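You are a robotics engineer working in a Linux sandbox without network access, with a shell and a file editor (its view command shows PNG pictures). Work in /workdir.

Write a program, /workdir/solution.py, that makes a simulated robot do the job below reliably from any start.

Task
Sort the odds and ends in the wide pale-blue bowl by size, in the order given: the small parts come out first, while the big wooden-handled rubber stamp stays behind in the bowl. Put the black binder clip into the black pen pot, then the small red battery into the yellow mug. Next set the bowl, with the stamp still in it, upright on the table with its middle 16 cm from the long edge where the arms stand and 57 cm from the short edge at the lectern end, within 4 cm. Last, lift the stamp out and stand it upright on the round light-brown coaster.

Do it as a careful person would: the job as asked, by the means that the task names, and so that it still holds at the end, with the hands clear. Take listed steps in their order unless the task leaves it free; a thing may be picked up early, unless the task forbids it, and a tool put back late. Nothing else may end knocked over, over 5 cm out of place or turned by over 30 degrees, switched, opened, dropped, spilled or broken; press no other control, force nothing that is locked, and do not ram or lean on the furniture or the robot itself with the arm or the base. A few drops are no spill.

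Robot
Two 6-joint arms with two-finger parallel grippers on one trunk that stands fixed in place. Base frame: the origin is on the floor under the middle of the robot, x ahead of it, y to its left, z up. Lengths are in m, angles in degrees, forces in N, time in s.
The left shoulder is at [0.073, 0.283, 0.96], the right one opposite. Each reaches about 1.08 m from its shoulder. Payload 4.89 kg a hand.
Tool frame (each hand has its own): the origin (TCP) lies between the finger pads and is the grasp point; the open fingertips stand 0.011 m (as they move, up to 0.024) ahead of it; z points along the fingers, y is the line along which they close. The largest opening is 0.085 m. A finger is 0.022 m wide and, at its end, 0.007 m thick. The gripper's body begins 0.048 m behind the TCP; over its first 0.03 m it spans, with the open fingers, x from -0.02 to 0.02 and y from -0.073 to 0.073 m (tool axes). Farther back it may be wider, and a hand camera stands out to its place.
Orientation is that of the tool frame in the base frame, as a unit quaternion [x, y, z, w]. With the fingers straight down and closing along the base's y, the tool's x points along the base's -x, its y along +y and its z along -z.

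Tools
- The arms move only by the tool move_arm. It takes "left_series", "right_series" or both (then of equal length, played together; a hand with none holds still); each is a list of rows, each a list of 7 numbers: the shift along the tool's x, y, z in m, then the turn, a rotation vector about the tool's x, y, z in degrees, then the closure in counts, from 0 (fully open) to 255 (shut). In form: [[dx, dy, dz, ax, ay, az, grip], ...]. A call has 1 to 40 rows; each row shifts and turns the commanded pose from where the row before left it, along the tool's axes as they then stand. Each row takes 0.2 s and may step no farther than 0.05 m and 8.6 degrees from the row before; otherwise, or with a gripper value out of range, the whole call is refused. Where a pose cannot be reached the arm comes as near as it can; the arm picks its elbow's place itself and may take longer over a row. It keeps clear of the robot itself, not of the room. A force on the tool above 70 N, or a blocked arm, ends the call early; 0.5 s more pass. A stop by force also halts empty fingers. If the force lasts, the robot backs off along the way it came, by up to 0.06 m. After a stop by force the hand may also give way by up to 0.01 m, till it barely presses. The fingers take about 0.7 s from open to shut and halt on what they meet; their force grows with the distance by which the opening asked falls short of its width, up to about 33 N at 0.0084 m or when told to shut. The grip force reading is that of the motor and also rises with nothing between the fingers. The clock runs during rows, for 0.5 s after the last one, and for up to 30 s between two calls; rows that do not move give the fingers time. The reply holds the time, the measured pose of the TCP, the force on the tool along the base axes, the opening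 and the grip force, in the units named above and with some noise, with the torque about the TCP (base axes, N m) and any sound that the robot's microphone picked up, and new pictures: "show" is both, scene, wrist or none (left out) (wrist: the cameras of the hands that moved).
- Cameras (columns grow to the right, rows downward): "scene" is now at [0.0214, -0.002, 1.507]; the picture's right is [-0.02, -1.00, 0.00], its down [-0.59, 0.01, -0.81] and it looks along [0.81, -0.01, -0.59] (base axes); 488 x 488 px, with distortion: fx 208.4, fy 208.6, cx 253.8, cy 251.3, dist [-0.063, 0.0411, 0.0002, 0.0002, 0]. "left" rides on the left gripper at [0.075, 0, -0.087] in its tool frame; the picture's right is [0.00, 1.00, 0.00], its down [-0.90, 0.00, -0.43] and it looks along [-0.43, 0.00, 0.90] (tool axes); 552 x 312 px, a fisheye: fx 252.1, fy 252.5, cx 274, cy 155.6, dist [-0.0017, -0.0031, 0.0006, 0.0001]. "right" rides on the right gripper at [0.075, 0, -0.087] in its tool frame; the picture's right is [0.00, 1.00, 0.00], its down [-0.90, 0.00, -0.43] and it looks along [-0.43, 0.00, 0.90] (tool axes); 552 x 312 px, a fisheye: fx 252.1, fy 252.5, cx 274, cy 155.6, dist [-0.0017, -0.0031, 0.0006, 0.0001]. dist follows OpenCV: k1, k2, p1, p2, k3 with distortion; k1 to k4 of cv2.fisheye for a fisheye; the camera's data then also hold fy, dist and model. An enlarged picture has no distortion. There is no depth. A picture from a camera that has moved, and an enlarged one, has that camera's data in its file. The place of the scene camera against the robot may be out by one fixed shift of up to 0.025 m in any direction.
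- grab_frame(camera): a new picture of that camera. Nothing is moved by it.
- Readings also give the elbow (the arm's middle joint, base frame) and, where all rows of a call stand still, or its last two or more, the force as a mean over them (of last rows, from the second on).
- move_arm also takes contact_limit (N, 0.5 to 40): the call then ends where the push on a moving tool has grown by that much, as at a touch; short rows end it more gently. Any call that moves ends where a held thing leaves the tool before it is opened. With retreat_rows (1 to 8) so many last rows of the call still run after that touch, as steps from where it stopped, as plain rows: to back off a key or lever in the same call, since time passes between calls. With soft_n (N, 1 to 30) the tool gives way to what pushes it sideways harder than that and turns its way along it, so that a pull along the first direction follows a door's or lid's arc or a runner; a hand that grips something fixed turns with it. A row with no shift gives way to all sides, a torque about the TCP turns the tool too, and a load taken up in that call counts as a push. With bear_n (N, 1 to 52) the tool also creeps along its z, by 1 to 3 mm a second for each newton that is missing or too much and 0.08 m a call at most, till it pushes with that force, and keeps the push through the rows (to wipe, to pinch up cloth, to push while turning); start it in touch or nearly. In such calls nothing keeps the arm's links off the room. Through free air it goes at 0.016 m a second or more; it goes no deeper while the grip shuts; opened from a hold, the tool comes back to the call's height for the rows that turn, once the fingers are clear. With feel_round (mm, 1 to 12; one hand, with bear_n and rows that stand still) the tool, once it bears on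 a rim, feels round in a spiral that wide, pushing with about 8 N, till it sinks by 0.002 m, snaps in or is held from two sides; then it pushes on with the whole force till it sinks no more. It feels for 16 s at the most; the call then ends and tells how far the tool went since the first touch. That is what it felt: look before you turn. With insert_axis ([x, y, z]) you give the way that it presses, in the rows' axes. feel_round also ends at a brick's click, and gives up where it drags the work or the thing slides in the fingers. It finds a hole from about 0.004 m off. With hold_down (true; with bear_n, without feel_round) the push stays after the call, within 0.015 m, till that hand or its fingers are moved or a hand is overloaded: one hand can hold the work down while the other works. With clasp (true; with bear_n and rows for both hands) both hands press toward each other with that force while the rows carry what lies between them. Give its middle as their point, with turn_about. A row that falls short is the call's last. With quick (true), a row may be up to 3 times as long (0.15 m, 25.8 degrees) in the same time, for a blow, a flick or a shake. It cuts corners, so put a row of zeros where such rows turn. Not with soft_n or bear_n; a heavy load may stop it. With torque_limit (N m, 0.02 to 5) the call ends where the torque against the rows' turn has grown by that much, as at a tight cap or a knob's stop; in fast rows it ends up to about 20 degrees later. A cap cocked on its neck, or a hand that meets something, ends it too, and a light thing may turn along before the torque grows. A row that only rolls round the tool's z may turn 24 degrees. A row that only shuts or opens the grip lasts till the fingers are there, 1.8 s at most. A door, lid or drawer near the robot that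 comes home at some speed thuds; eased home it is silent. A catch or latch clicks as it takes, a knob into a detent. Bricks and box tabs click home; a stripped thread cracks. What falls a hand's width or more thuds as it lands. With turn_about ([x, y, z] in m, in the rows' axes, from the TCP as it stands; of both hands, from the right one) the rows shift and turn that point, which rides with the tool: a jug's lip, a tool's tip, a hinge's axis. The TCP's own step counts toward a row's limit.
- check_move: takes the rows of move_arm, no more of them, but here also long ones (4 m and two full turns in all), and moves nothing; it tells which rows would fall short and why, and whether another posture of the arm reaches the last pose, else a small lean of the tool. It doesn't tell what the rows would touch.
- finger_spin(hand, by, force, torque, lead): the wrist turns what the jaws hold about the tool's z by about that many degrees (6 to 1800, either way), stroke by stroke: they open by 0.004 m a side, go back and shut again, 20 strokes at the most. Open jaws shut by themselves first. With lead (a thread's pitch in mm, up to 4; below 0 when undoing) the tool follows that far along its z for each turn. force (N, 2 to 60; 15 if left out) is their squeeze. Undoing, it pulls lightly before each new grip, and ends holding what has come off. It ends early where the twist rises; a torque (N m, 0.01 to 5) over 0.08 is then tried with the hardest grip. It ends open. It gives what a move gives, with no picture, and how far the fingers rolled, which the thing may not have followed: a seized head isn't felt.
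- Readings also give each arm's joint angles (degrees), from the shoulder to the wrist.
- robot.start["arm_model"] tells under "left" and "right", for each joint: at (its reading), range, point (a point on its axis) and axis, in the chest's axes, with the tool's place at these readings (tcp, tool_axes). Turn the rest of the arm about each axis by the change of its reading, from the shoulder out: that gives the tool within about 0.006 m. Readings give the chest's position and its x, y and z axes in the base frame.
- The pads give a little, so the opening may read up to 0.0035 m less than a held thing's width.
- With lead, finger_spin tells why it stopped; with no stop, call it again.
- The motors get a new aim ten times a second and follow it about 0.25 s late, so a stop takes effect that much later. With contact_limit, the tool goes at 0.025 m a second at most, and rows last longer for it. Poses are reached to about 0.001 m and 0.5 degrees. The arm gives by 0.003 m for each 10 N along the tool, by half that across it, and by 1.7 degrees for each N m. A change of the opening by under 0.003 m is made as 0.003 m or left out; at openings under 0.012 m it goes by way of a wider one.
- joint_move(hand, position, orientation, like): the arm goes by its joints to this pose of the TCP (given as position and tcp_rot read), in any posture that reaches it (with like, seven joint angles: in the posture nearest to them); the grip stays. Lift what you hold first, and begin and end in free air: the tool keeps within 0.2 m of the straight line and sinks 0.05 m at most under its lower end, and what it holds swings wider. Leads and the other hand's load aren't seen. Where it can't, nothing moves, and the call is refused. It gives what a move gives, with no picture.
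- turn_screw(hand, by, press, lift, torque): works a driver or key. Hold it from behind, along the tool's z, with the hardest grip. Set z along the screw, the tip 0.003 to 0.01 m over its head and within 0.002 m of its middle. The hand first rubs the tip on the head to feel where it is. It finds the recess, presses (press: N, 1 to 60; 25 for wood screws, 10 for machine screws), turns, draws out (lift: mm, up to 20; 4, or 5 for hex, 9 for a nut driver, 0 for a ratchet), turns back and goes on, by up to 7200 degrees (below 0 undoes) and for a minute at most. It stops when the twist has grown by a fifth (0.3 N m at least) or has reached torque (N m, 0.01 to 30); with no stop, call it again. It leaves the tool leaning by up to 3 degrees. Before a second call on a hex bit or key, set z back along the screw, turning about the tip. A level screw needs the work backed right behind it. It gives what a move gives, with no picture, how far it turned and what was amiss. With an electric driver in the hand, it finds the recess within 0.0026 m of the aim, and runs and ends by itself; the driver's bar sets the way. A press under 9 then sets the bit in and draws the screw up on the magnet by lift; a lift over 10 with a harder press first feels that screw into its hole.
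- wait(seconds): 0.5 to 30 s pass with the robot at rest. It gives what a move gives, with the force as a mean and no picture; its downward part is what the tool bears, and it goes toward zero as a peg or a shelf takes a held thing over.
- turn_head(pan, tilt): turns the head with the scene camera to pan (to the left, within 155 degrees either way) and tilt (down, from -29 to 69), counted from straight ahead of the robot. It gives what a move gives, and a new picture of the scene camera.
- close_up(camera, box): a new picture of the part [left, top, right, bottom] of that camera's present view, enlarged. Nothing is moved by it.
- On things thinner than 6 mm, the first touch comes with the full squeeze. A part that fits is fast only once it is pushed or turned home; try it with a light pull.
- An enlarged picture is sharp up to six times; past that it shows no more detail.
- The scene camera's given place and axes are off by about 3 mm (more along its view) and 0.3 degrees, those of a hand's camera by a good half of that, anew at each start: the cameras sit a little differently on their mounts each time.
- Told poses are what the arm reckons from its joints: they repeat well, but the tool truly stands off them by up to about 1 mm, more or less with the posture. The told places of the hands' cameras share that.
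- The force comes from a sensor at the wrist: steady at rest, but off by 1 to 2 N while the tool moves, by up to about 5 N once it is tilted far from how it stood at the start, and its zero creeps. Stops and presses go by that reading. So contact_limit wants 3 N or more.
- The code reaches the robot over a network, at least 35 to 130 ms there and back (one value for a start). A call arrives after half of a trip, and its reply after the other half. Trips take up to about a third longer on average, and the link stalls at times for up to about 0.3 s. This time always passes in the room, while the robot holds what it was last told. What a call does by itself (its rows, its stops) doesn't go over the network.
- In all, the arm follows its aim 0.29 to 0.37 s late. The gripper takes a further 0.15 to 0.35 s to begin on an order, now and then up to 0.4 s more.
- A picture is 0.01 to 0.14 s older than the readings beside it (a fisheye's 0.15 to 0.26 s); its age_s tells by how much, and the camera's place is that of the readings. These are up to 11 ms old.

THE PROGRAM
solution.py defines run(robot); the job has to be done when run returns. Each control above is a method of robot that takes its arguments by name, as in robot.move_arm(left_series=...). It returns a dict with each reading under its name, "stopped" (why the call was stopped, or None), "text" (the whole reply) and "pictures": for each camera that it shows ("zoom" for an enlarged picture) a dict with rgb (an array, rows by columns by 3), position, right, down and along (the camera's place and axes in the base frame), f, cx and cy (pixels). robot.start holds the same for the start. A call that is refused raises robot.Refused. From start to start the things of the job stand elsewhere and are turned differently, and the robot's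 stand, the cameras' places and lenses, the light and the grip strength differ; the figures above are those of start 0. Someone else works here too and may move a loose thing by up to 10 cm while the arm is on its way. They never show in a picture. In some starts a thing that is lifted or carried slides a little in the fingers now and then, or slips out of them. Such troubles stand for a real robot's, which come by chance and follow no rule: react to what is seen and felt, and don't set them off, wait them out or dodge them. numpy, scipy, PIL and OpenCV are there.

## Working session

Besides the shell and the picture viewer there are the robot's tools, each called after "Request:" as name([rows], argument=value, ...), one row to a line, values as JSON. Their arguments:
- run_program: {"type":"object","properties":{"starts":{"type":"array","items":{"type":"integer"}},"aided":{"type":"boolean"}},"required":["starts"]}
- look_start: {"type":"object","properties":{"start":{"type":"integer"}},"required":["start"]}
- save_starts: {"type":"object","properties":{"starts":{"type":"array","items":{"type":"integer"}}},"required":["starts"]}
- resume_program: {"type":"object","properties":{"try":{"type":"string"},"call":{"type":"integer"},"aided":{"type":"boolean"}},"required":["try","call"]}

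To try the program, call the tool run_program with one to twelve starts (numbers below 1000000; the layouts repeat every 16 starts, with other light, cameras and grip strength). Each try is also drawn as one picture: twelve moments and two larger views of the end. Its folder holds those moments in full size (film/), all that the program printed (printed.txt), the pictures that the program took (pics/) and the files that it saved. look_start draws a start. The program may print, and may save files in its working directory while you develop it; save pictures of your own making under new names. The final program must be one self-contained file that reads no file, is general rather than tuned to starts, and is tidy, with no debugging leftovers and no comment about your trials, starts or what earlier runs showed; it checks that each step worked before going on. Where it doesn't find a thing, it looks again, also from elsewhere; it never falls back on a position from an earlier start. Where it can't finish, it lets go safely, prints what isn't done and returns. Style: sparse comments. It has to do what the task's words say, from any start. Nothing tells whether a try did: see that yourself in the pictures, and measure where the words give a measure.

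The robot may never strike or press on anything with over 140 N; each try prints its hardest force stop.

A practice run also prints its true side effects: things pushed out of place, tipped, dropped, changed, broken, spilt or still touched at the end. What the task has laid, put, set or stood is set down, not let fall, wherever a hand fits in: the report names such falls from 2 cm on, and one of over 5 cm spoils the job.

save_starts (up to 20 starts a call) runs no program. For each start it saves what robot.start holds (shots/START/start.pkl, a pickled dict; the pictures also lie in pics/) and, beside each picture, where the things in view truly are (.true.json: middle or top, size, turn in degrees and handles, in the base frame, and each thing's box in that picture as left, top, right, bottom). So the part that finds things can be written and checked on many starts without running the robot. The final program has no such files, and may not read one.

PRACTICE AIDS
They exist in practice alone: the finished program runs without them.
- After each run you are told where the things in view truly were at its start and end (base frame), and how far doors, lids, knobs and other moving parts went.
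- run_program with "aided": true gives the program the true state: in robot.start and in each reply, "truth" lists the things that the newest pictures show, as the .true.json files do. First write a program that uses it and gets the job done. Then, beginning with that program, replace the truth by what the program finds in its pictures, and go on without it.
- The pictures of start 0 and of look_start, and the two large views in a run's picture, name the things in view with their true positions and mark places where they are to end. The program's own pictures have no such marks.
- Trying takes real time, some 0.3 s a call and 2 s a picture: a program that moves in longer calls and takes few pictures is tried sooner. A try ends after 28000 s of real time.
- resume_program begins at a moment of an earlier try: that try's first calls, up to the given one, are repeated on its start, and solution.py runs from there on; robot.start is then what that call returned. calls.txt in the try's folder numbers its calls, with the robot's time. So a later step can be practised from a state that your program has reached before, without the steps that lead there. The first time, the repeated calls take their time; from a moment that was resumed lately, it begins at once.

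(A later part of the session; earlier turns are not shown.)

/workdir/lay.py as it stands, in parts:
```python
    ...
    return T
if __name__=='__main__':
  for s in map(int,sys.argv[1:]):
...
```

View /workdir/v/ov0.png

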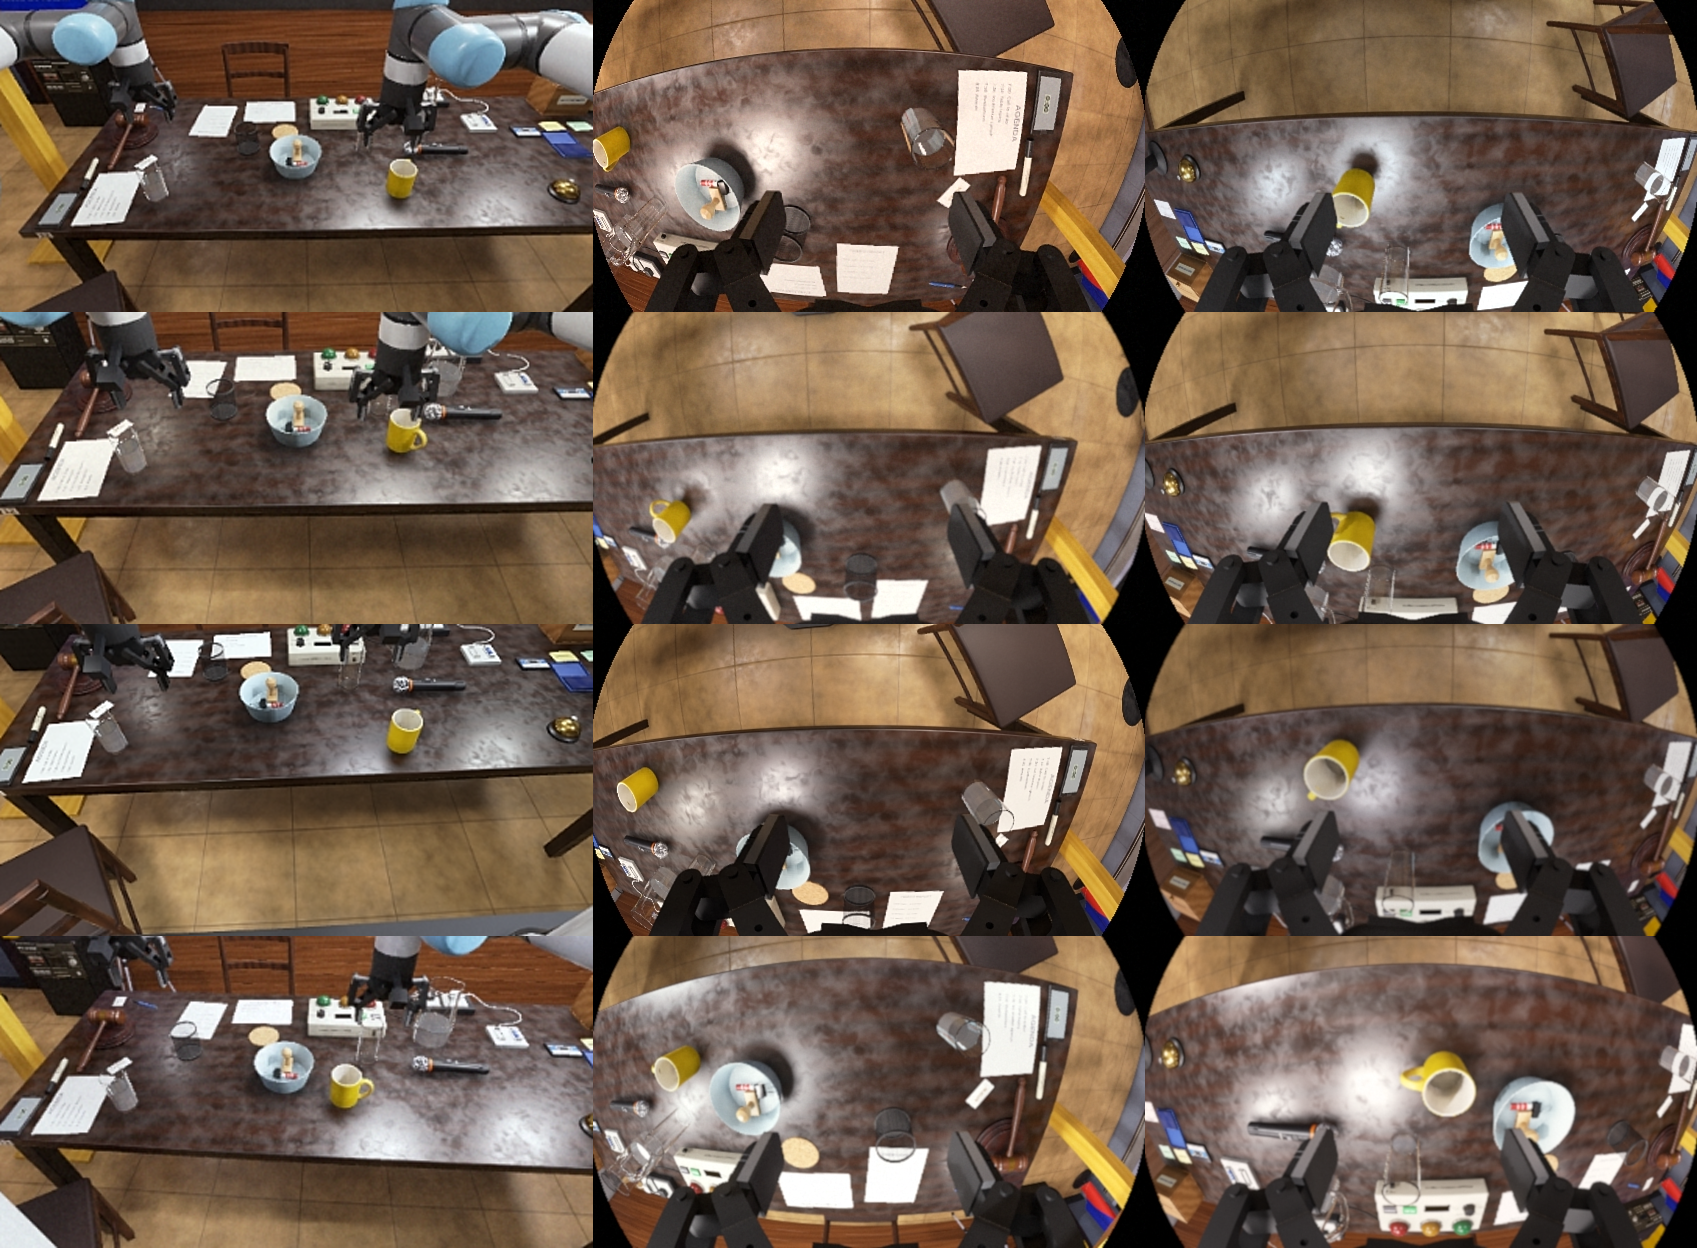

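View /workdir/v/ov1.png

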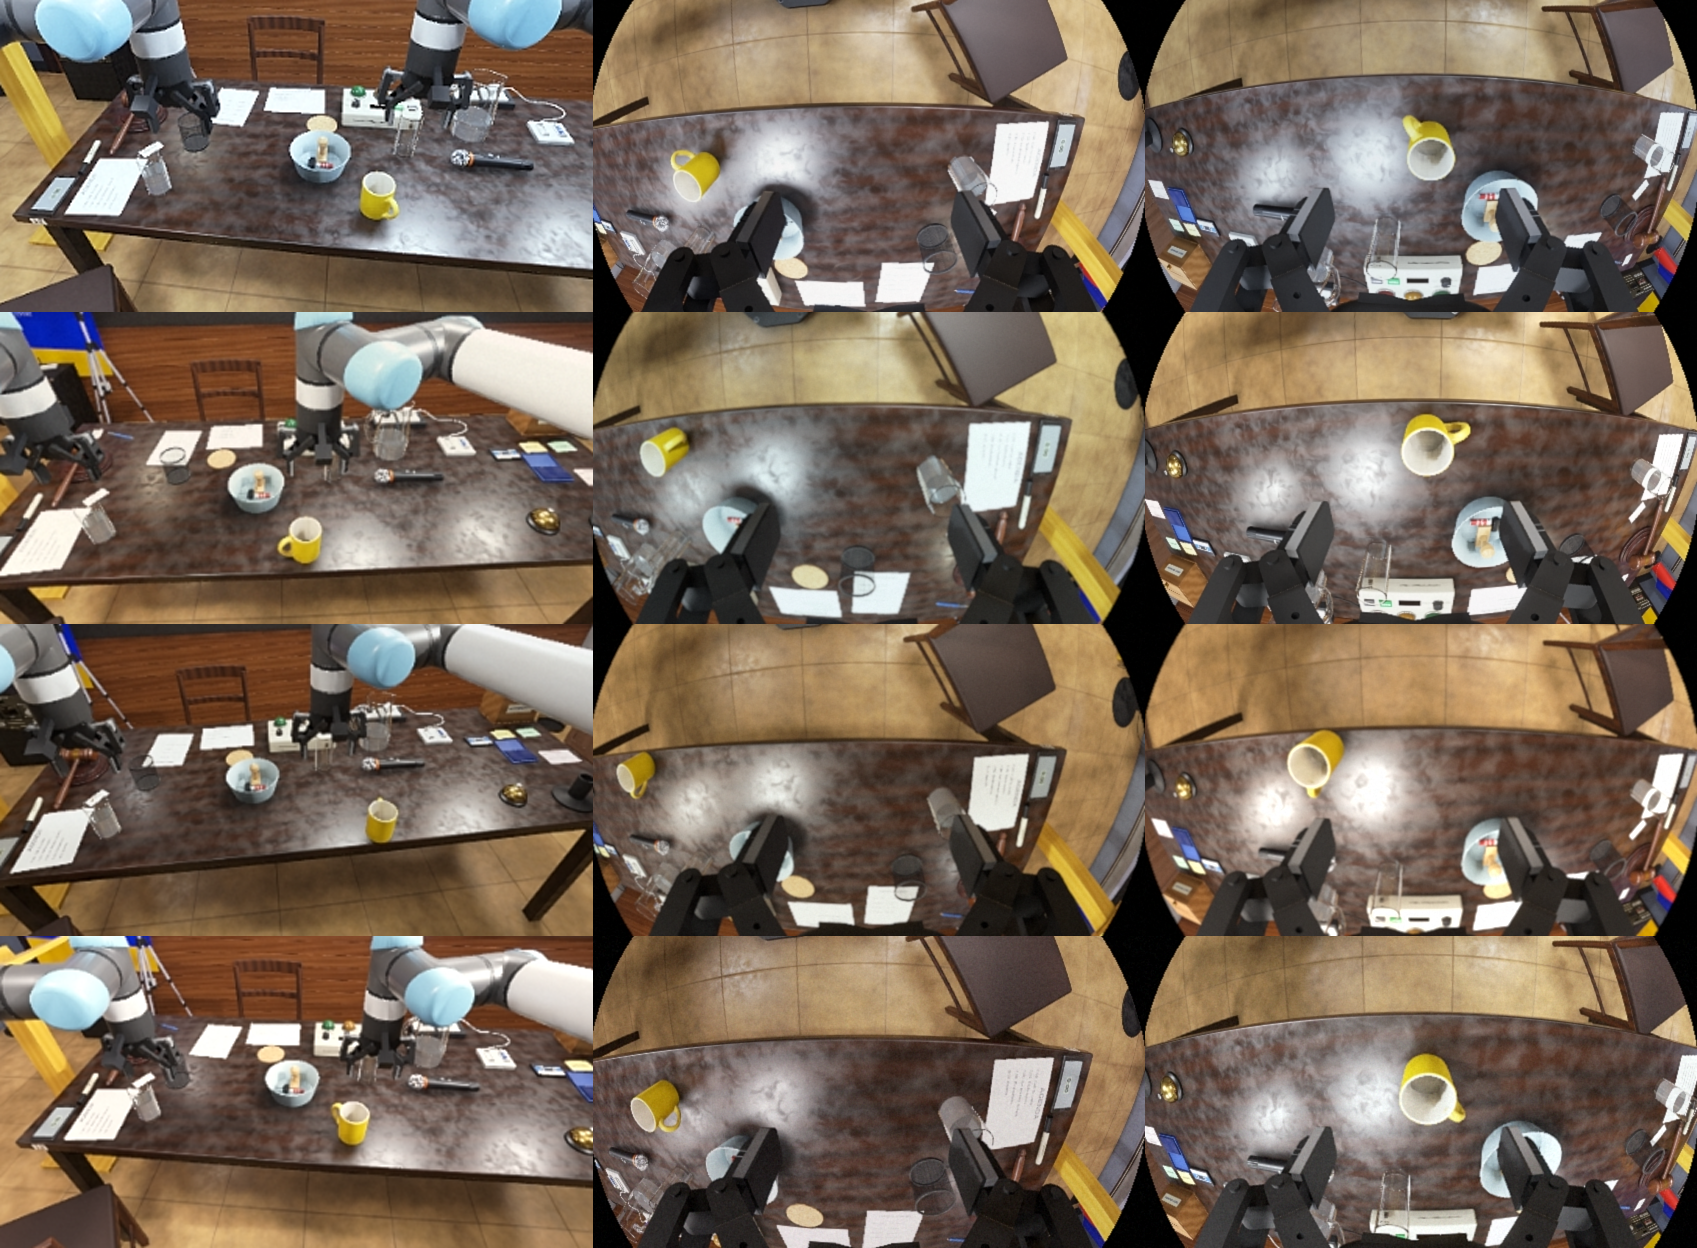

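View /workdir/v/ov2.png

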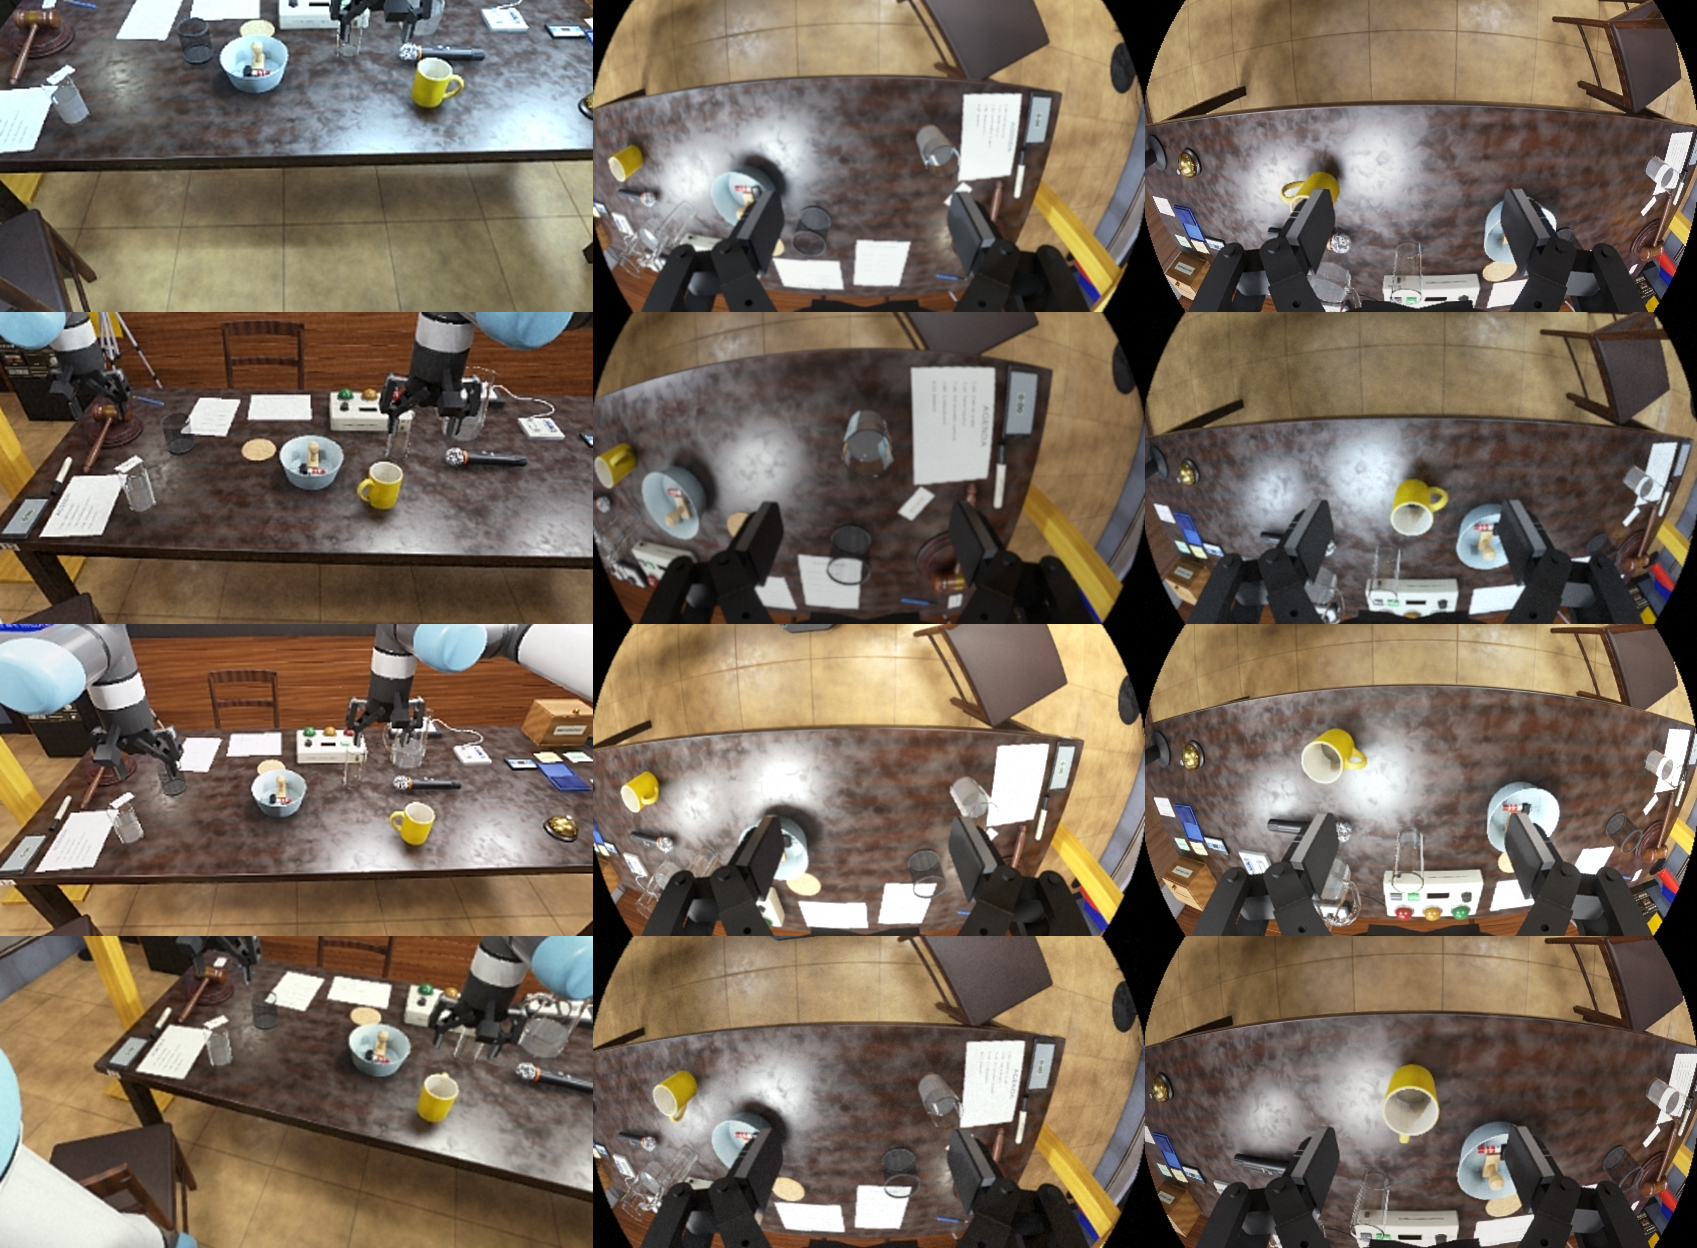

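View /workdir/v/ov3.png

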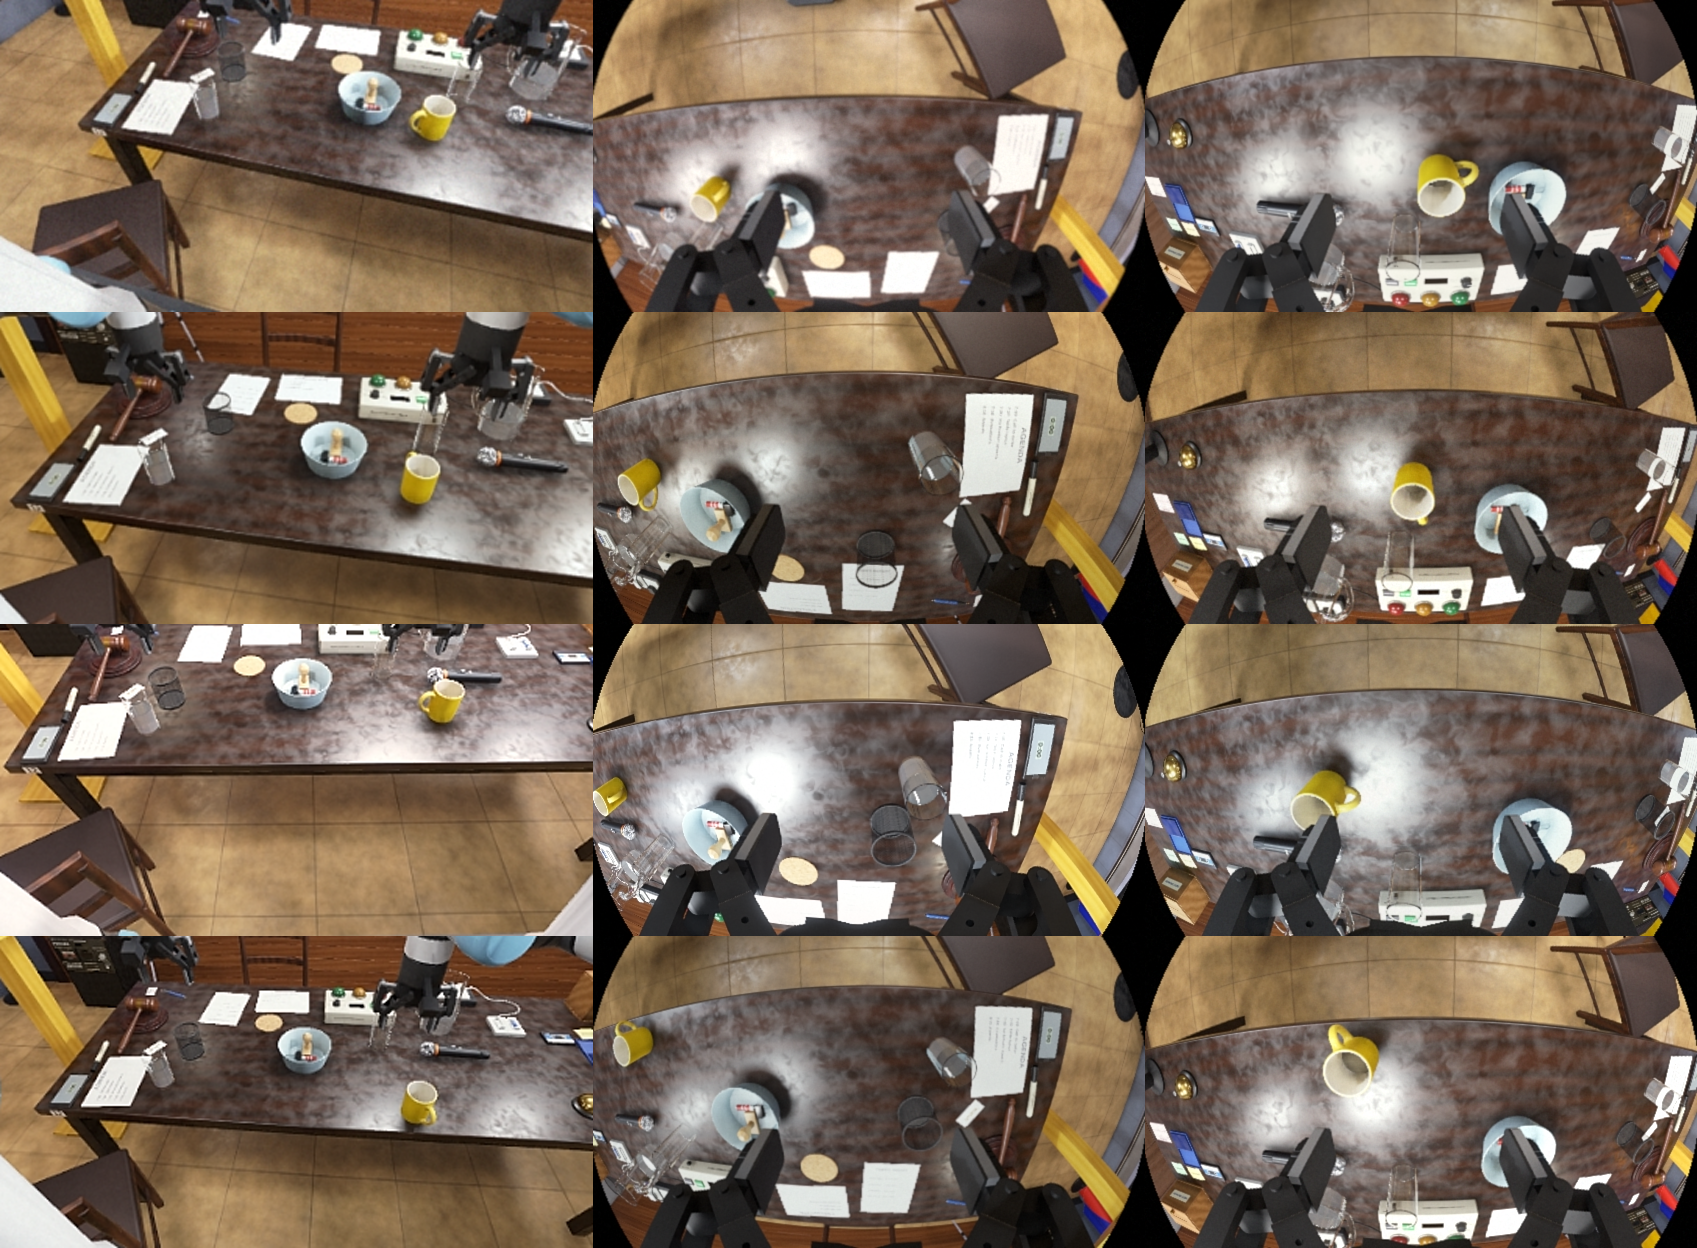

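```bash
cd /workdir; cat > solution.py <<'E'
import numpy as np, pickle, os
from scipy.spatial.transform import Rotation as Rot
DOWN=np.diag([-1.,1,-1])
def ori(yaw=0,pitch=0,roll=0):
    return Rot.from_euler('z',yaw,degrees=True).as_matrix()@DOWN@Rot.from_euler('YX',[pitch,roll],degrees=True).as_matrix()
class A:
    def __init__(s,robot): s.r=robot; s.st=robot.start; s.g={'left':0,'right':0}
    def pose(s,h): return np.array(s.st[h+'_position']),Rot.from_quat(s.st[h+'_tcp_rot']).as_matrix()
    def rows(s,h,p,R,g,step=.045):
        p0,R0=s.pose(h); rv=Rot.from_matrix(R0.T@R).as_rotvec()
        n=int(max(1,np.ceil(np.linalg.norm(p-p0)/step),np.ceil(np.degrees(np.linalg.norm(rv))/8)))
        out=[]
        for i in range(n):
            Ri=R0@Rot.from_rotvec(rv*i/n).as_matrix()
            out.append([*map(float,Ri.T@(p-p0)/n),*map(float,np.degrees(rv)/n),g])
        return out
    def go(s,h,p,R,g=None,**k):
        if g is not None: s.g[h]=g
        s.st=s.r.move_arm(**{h+'_series':s.rows(h,np.array(p),R,s.g[h])},**k); return s.st
def run(robot):
    a=A(robot); print(os.getcwd(),os.listdir('.'))
    print([k for k in robot.start]); print(robot.start.get('truth'))
    r=a.go('left',[.85,0.02,.90],ori(0),show='wrist'); print(r['text'])
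    z=robot.close_up(camera='left',box=[194,80,354,240]); print(z['text']); print({k:(v.shape if k=='rgb' else v) for k,v in z['pictures']['zoom'].items()}); print(z.keys())
    z=robot.close_up(camera='left',box=[100,40,450,240]); print({k:(v.shape if k=='rgb' else v) for k,v in z['pictures']['zoom'].items()})
    r=a.go('left',[.85,-0.02,.88],ori(-90,0),show='wrist'); print(r['text'])
    z=robot.close_up(camera='left',box=[194,80,354,240])
    r=a.go('left',[.93,0.17,.93],ori(0,0),g=200,show='wrist'); print(r['text'])
    z=robot.close_up(camera='left',box=[174,80,374,280])
    r=a.go('left',[.6,0.0,1.25],ori(0,-30),g=213,show='both'); print(r['text'])
    print(robot.check_move(left_series=a.rows('left',np.array([1.04,0.04,.82]),ori(0),0,4)[:40])['text'])
    print(robot.check_move(left_series=a.rows('left',np.array([1.04,0.04,.92]),ori(0),0,4)[:40])['text'])
    print(robot.check_move(left_series=a.rows('left',np.array([1.12,0.0,.82]),ori(0),0,4)[:40]))
    r=robot.turn_head(pan=0,tilt=40); print(r['text'])
    z=robot.close_up(camera='scene',box=[194,130,314,250]);print({k:(v.shape if k=='rgb' else v) for k,v in z['pictures']['zoom'].items()})
E
python3 -c "
from PIL import Image
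Image.open('start0/pics/000_scene.png').crop((150,220,488,330)).resize((1352,440),Image.LANCZOS).save('v/a.png')"
```

```text
(no output)
```

Request:
run_program(starts=[0], aided=true)

```text
start 0: the program ran to its end; ended at 17 s after 13 calls; force stops 0; side effects: none; picture: runs/002_start0/film.png
truly, at the start (base frame, m): binder clip middle [0.85, 0.038, 0.762], turned -1.0 degrees; pen pot middle [0.936, 0.173, 0.799], turned -68.0 degrees; rechargeable cell middle [0.841, -0.016, 0.761], turned 0.0 degrees; mug middle [0.743, -0.335, 0.797], turned -32.0 degrees; rinsing bowl middle [0.85, 0.0, 0.783], turned 0.0 degrees; meeting table top [0.94, -0.243, 0.75], turned 0.0 degrees; rubber stamp middle [0.881, -0.005, 0.792], turned 0.0 degrees; coaster middle [1.028, 0.041, 0.753], turned -114.0 degrees; water glass middle [0.71, 0.43, 0.81], turned 0.0 degrees; agenda middle [0.71, 0.582, 0.75], its own corners [[0.612, 0.499, 0.751], [0.821, 0.517, 0.75], [0.808, 0.665, 0.75], [0.599, 0.647, 0.75]], 100% lying open; sugar sachet middle [0.865, 0.525, 0.752], turned -35.0 degrees
truly, at the end (base frame, m): binder clip middle [0.85, 0.038, 0.762], turned -1.0 degrees; pen pot middle [0.936, 0.173, 0.799], turned -68.0 degrees; rechargeable cell middle [0.841, -0.016, 0.761], turned 0.0 degrees; mug middle [0.743, -0.335, 0.797], turned -32.0 degrees; rinsing bowl middle [0.85, 0.0, 0.783], turned 0.0 degrees; meeting table top [0.94, -0.243, 0.75], turned 0.0 degrees; rubber stamp middle [0.881, -0.005, 0.792], turned 0.0 degrees; coaster middle [1.028, 0.041, 0.753], turned -114.0 degrees
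truly, parts that move: speech length dial turns from 0 (shut) to 180 (open) degrees: 0 at the start, 0 to 0 on the way, 0 at the end; timer power switch slides from 0 (shut) to 12 (open) mm: 0 at the start, 0 to 0 on the way, 0 at the end; reset key slides from 0 (shut) to 2 (open) mm: -0 at the start, -0 to -0 on the way, -0 at the end; start and stop key slides from 0 (shut) to 2 (open) mm: -0 at the start, -0 to -0 on the way, -0 at the end
short: row 3, 4 (row 3: joint 3 at its end (1 is at the shoulder); short by 0.127 m and 6.0 degrees; no clear posture reaches the last pose from here)', 'left hand would fall short': 'row 3, 4 (row 3: joint 3 at its end (1 is at the shoulder); short by 0.127 m and 6.0 degrees; no clear posture reaches the last pose from here)', 'truth': [{'name': 'binder clip', 'centre': [0.85, 0.038, 0.762], 'size': [0.032, 0.053, 0.017], 'yaw': -1.0, 'tilt': 0, 'foot_top_z': [0.754, 0.771]}, {'name': 'pen pot', 'centre': [0.936, 0.173, 0.799], 'size': [0.08, 0.08, 0.098], 'yaw': -68.0, 'tilt': 0, 'foot_top_z': [0.75, 0.848]}, {'name': 'rechargeable cell', 'centre': [0.841, -0.016, 0.761], 'size': [0.014, 0.014, 0.05], 'yaw': 0.0, 'tilt': 90, 'foot_top_z': [0.753, 0.769]}, {'name': 'mug', 'centre': [0.743, -0.335, 0.797], 'size': [0.116, 0.078, 0.095], 'yaw': -32.0, 'tilt': 0, 'foot_top_z': [0.75, 0.845], 'handles': [[0.789, -0.363, 0.805]]}, {'name': 'rinsing bowl', 'centre': [0.85, 0.0, 0.783], 'size': [0.17, 0.166, 0.066], 'yaw': 0.0, 'tilt': 0, 'foot_top_z': [0.75, 0.816]}, {'name': 'meeting table', 'top': [0.94, -0.243, 0.75], 'size': [0.7, 2.035], 'yaw': 0.0}, {'name': 'rubber stamp', 'centre': [0.881, -0.005, 0.792], 'size': [0.062, 0.03, 0.077], 'yaw': 0.0, 'tilt': 0, 'foot_top_z': [0.754, 0.831], 'handles': [[0.881, -0.005, 0.815]]}, {'name':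 'coaster', 'centre': [1.028, 0.041, 0.753], 'size': [0.1, 0.1, 0.006], 'yaw': -114.0, 'tilt': 0, 'foot_top_z': [0.75, 0.756]}], 'pictures': {}}
t: 16.9
left_position: [0.6002, -0.0011, 1.2483]
left_tcp_rot: [0.001, 0.966, 0.001, 0.26]
left_ft_force: [0.1, 1.2, 0.2]
left_ft_torque: [-0.15, 0.03, -0.11]
left_finger_gap: 0.014
left_finger_force: 0.1
left_joint angles: [32.1, 13.5, 0.0, 70.6, 110.2, 105.5, 28.3]
left_elbow: [0.14, 0.3609, 1.373]
right_position: [0.5253, -0.1953, 1.1122]
right_tcp_rot: [0.0, 1.0, 0.0, 0.001]
right_ft_force: [0.3, 0.1, 0.0]
right_ft_torque: [-0.01, 0.02, 0.0]
right_finger_gap: 0.0853
right_finger_force: 0.0
right_joint angles: [10.8, 1.1, 0.0, 93.4, 94.6, 90.0, 10.8]
right_elbow: [0.066, -0.412, 1.3851]
chest position: [-0.0, 0.0001, 0.96]
chest axes: [[1.0, 0.0, 0.0], [0.0, 1.0, 0.0], [0.0, 0.0, 1.0]]
head pan, tilt: [-0.1, 40.0]
{'position': array([ 1.8100e-02, -1.0000e-04,  1.5001e+00]), 'right': array([-0.0013, -1.    ,  0.    ]), 'down': array([-0.6432,  0.0008, -0.7657]), 'along': array([ 0.7657, -0.001 , -0.6432]), 'f': 830.4, 'cx': 243.2, 'cy': 492.7, 'age_s': 0.018, 'rgb': (488, 488, 3)}
```

```bash
cd /workdir/runs/002_start0; ls . pics film; cat calls.txt | cut -c1-200; grep -v "^left_\|^right_\|^chest\|^head" printed.txt | cut -c1-600; cd /workdir; cat > mont.py <<'E'
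import sys,cv2,numpy as np
def mont(fs,out,cols=3,w=552):
    ims=[cv2.imread(f) if isinstance(f,str) else f for f in fs]
    ims=[cv2.resize(i,(w,int(i.shape[0]*w/i.shape[1])),interpolation=cv2.INTER_AREA if i.shape[1]>w else cv2.INTER_CUBIC) for i in ims]
    for i,f in zip(ims,fs):
        if isinstance(f,str): cv2.putText(i,f.split('/')[-1][:-4],(3,12),0,.4,(0,255,0),1)
    rows=[]
    for k in range(0,len(ims),cols):
        r=ims[k:k+cols];h=max(i.shape[0] for i in r)
        r=[np.pad(i,((0,h-i.shape[0]),(0,0),(0,0))) for i in r]+[np.zeros((h,w,3),np.uint8)]*(cols-len(r))
        rows.append(np.hstack(r))
    cv2.imwrite(out,np.vstack(rows))
if __name__=='__main__': mont(sys.argv[3:],'/workdir/v/m.png',int(sys.argv[1]),int(sys.argv[2]))
E
python3 mont.py 3 552 $(ls runs/002_start0/pics/*.png | grep -v 000_)
```

```text
.:
calls.txt
film
film.png
pics
printed.txt
solution.py

film:
00_0s.png
01_0s.png
02_8s.png
03_8s.png
04_8s.png
05_15s.png
06_15s.png
07_17s.png
08_17s.png
09_17s.png
10_17s.png
11_17s.png

pics:
000_left.json
000_left.png
000_right.json
000_right.png
000_scene.json
000_scene.png
001_left.json
001_left.png
002_zoom.json
002_zoom.png
003_zoom.json
003_zoom.png
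004_left.json
004_left.png
006_zoom.json
006_zoom.png
007_left.json
007_left.png
008_zoom.json
008_zoom.png
009_left.json
009_left.png
009_scene.json
009_scene.png
013_scene.json
013_scene.png
014_zoom.json
014_zoom.png
1 3.6 s move_arm
2 3.7 s close_up
3 3.8 s close_up
4 7.9 s move_arm
5 8.0 s close_up
6 11.2 s move_arm
7 11.3 s close_up
8 15.3 s move_arm
9 15.4 s check_move
10 15.6 s check_move
11 15.7 s check_move
12 16.9 s turn_head
13 17.0 s close_up
/workdir/runs/002_start0 ['.link', 'solution.py', 'printed.txt', 'pics']
['stopped', 'text', 't', 'left_position', 'left_tcp_rot', 'left_ft_force', 'left_ft_torque', 'left_finger_gap', 'left_finger_force', 'left_joint angles', 'left_elbow', 'right_position', 'right_tcp_rot', 'right_ft_force', 'right_ft_torque', 'right_finger_gap', 'right_finger_force', 'right_joint angles', 'right_elbow', 'chest position', 'chest axes', 'head pan, tilt', 'truth', 'pictures', 'arm_model']
[{'name': 'binder clip', 'centre': [0.85, 0.038, 0.762], 'size': [0.032, 0.053, 0.017], 'yaw': -1.0, 'tilt': 0, 'foot_top_z': [0.754, 0.771]}, {'name': 'pen pot', 'centre': [0.936, 0.173, 0.799], 'size': [0.08, 0.08, 0.098], 'yaw': -68.0, 'tilt': 0, 'foot_top_z': [0.75, 0.848]}, {'name': 'rechargeable cell', 'centre': [0.841, -0.016, 0.761], 'size': [0.014, 0.014, 0.05], 'yaw': 0.0, 'tilt': 90, 'foot_top_z': [0.753, 0.769]}, {'name': 'mug', 'centre': [0.743, -0.335, 0.797], 'size': [0.116, 0.078, 0.095], 'yaw': -32.0, 'tilt': 0, 'foot_top_z': [0.75, 0.845], 'handles': [[0.789, -0.363, 0.805]]}
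t: 3.6
left joints allow a turn about the tool's z of: [190.0, -150.0]
3.20 times; it has an f, cx and cy of its own
{'position': array([0.7758, 0.0202, 0.9886]), 'right': array([-8.0e-04,  1.0e+00,  1.4e-03]), 'down': array([9.024e-01, 1.000e-04, 4.310e-01]), 'along': array([ 0.431 ,  0.0017, -0.9024]), 'f': 807.1, 'cx': 275.8, 'cy': 259.7, 'age_s': 0.173, 'rgb': (552, 552, 3)}
dict_keys(['stopped', 'text', '3.20 times; it has an f, cx and cy of its own', 'truth', 'pictures'])
{'position': array([0.7758, 0.0202, 0.9887]), 'right': array([-9.0e-04,  1.0e+00,  1.4e-03]), 'down': array([9.023e-01, 1.000e-04, 4.311e-01]), 'along': array([ 0.4311,  0.0017, -0.9023]), 'f': 300.3, 'cx': 273.5, 'cy': 303.6, 'age_s': 0.179, 'rgb': (552, 552, 3)}
t: 7.9
left joints allow a turn about the tool's z of: [100.0, -240.0]
t: 11.2
left hand out of reach, approached as far as the arm can: row 12 (row 12: joint 3 at its end (1 is at the shoulder); short by 0.018 m and 7.0 degrees)
left joints allow a turn about the tool's z of: [170.0, -170.0]
t: 15.3
left joints allow a turn about the tool's z of: [200.0, -140.0]
left hand would fall short: row 3, 4 (row 3: joint 3 at its end (1 is at the shoulder); short by 0.03 m and 2.0 degrees; no clear posture reaches the last pose from here)
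left hand would fall short: row 3, 4 (row 3: joint 3 at its end (1 is at the shoulder); short by 0.058 m and 4.0 degrees; no clear posture reaches the last pose from here)
{'stopped': None, 'text': 'left hand would fall short: row 3, 4 (row 3: joint 3 at its end (1 is at the shoulder); short by 0.127 m and 6.0 degrees; no clear posture reaches the last pose from here)', 'left hand would fall short': 'row 3, 4 (row 3: joint 3 at its end (1 is at the shoulder); short by 0.127 m and 6.0 degrees; no clear posture reaches the last pose from here)', 'truth': [{'name': 'binder clip', 'centre': [0.85, 0.038, 0.762], 'size': [0.032, 0.053, 0.017], 'yaw': -1.0, 'tilt': 0, 'foot_top_z': [0.754, 0.771]}, {'name': 'pen pot', 'centre': [0.936, 0.173, 0.799], 'size': [0.08, 0.
t: 16.9
{'position': array([ 1.8100e-02, -1.0000e-04,  1.5001e+00]), 'right': array([-0.0013, -1.    ,  0.    ]), 'down': array([-0.6432,  0.0008, -0.7657]), 'along': array([ 0.7657, -0.001 , -0.6432]), 'f': 830.4, 'cx': 243.2, 'cy': 492.7, 'age_s': 0.018, 'rgb': (488, 488, 3)}
```

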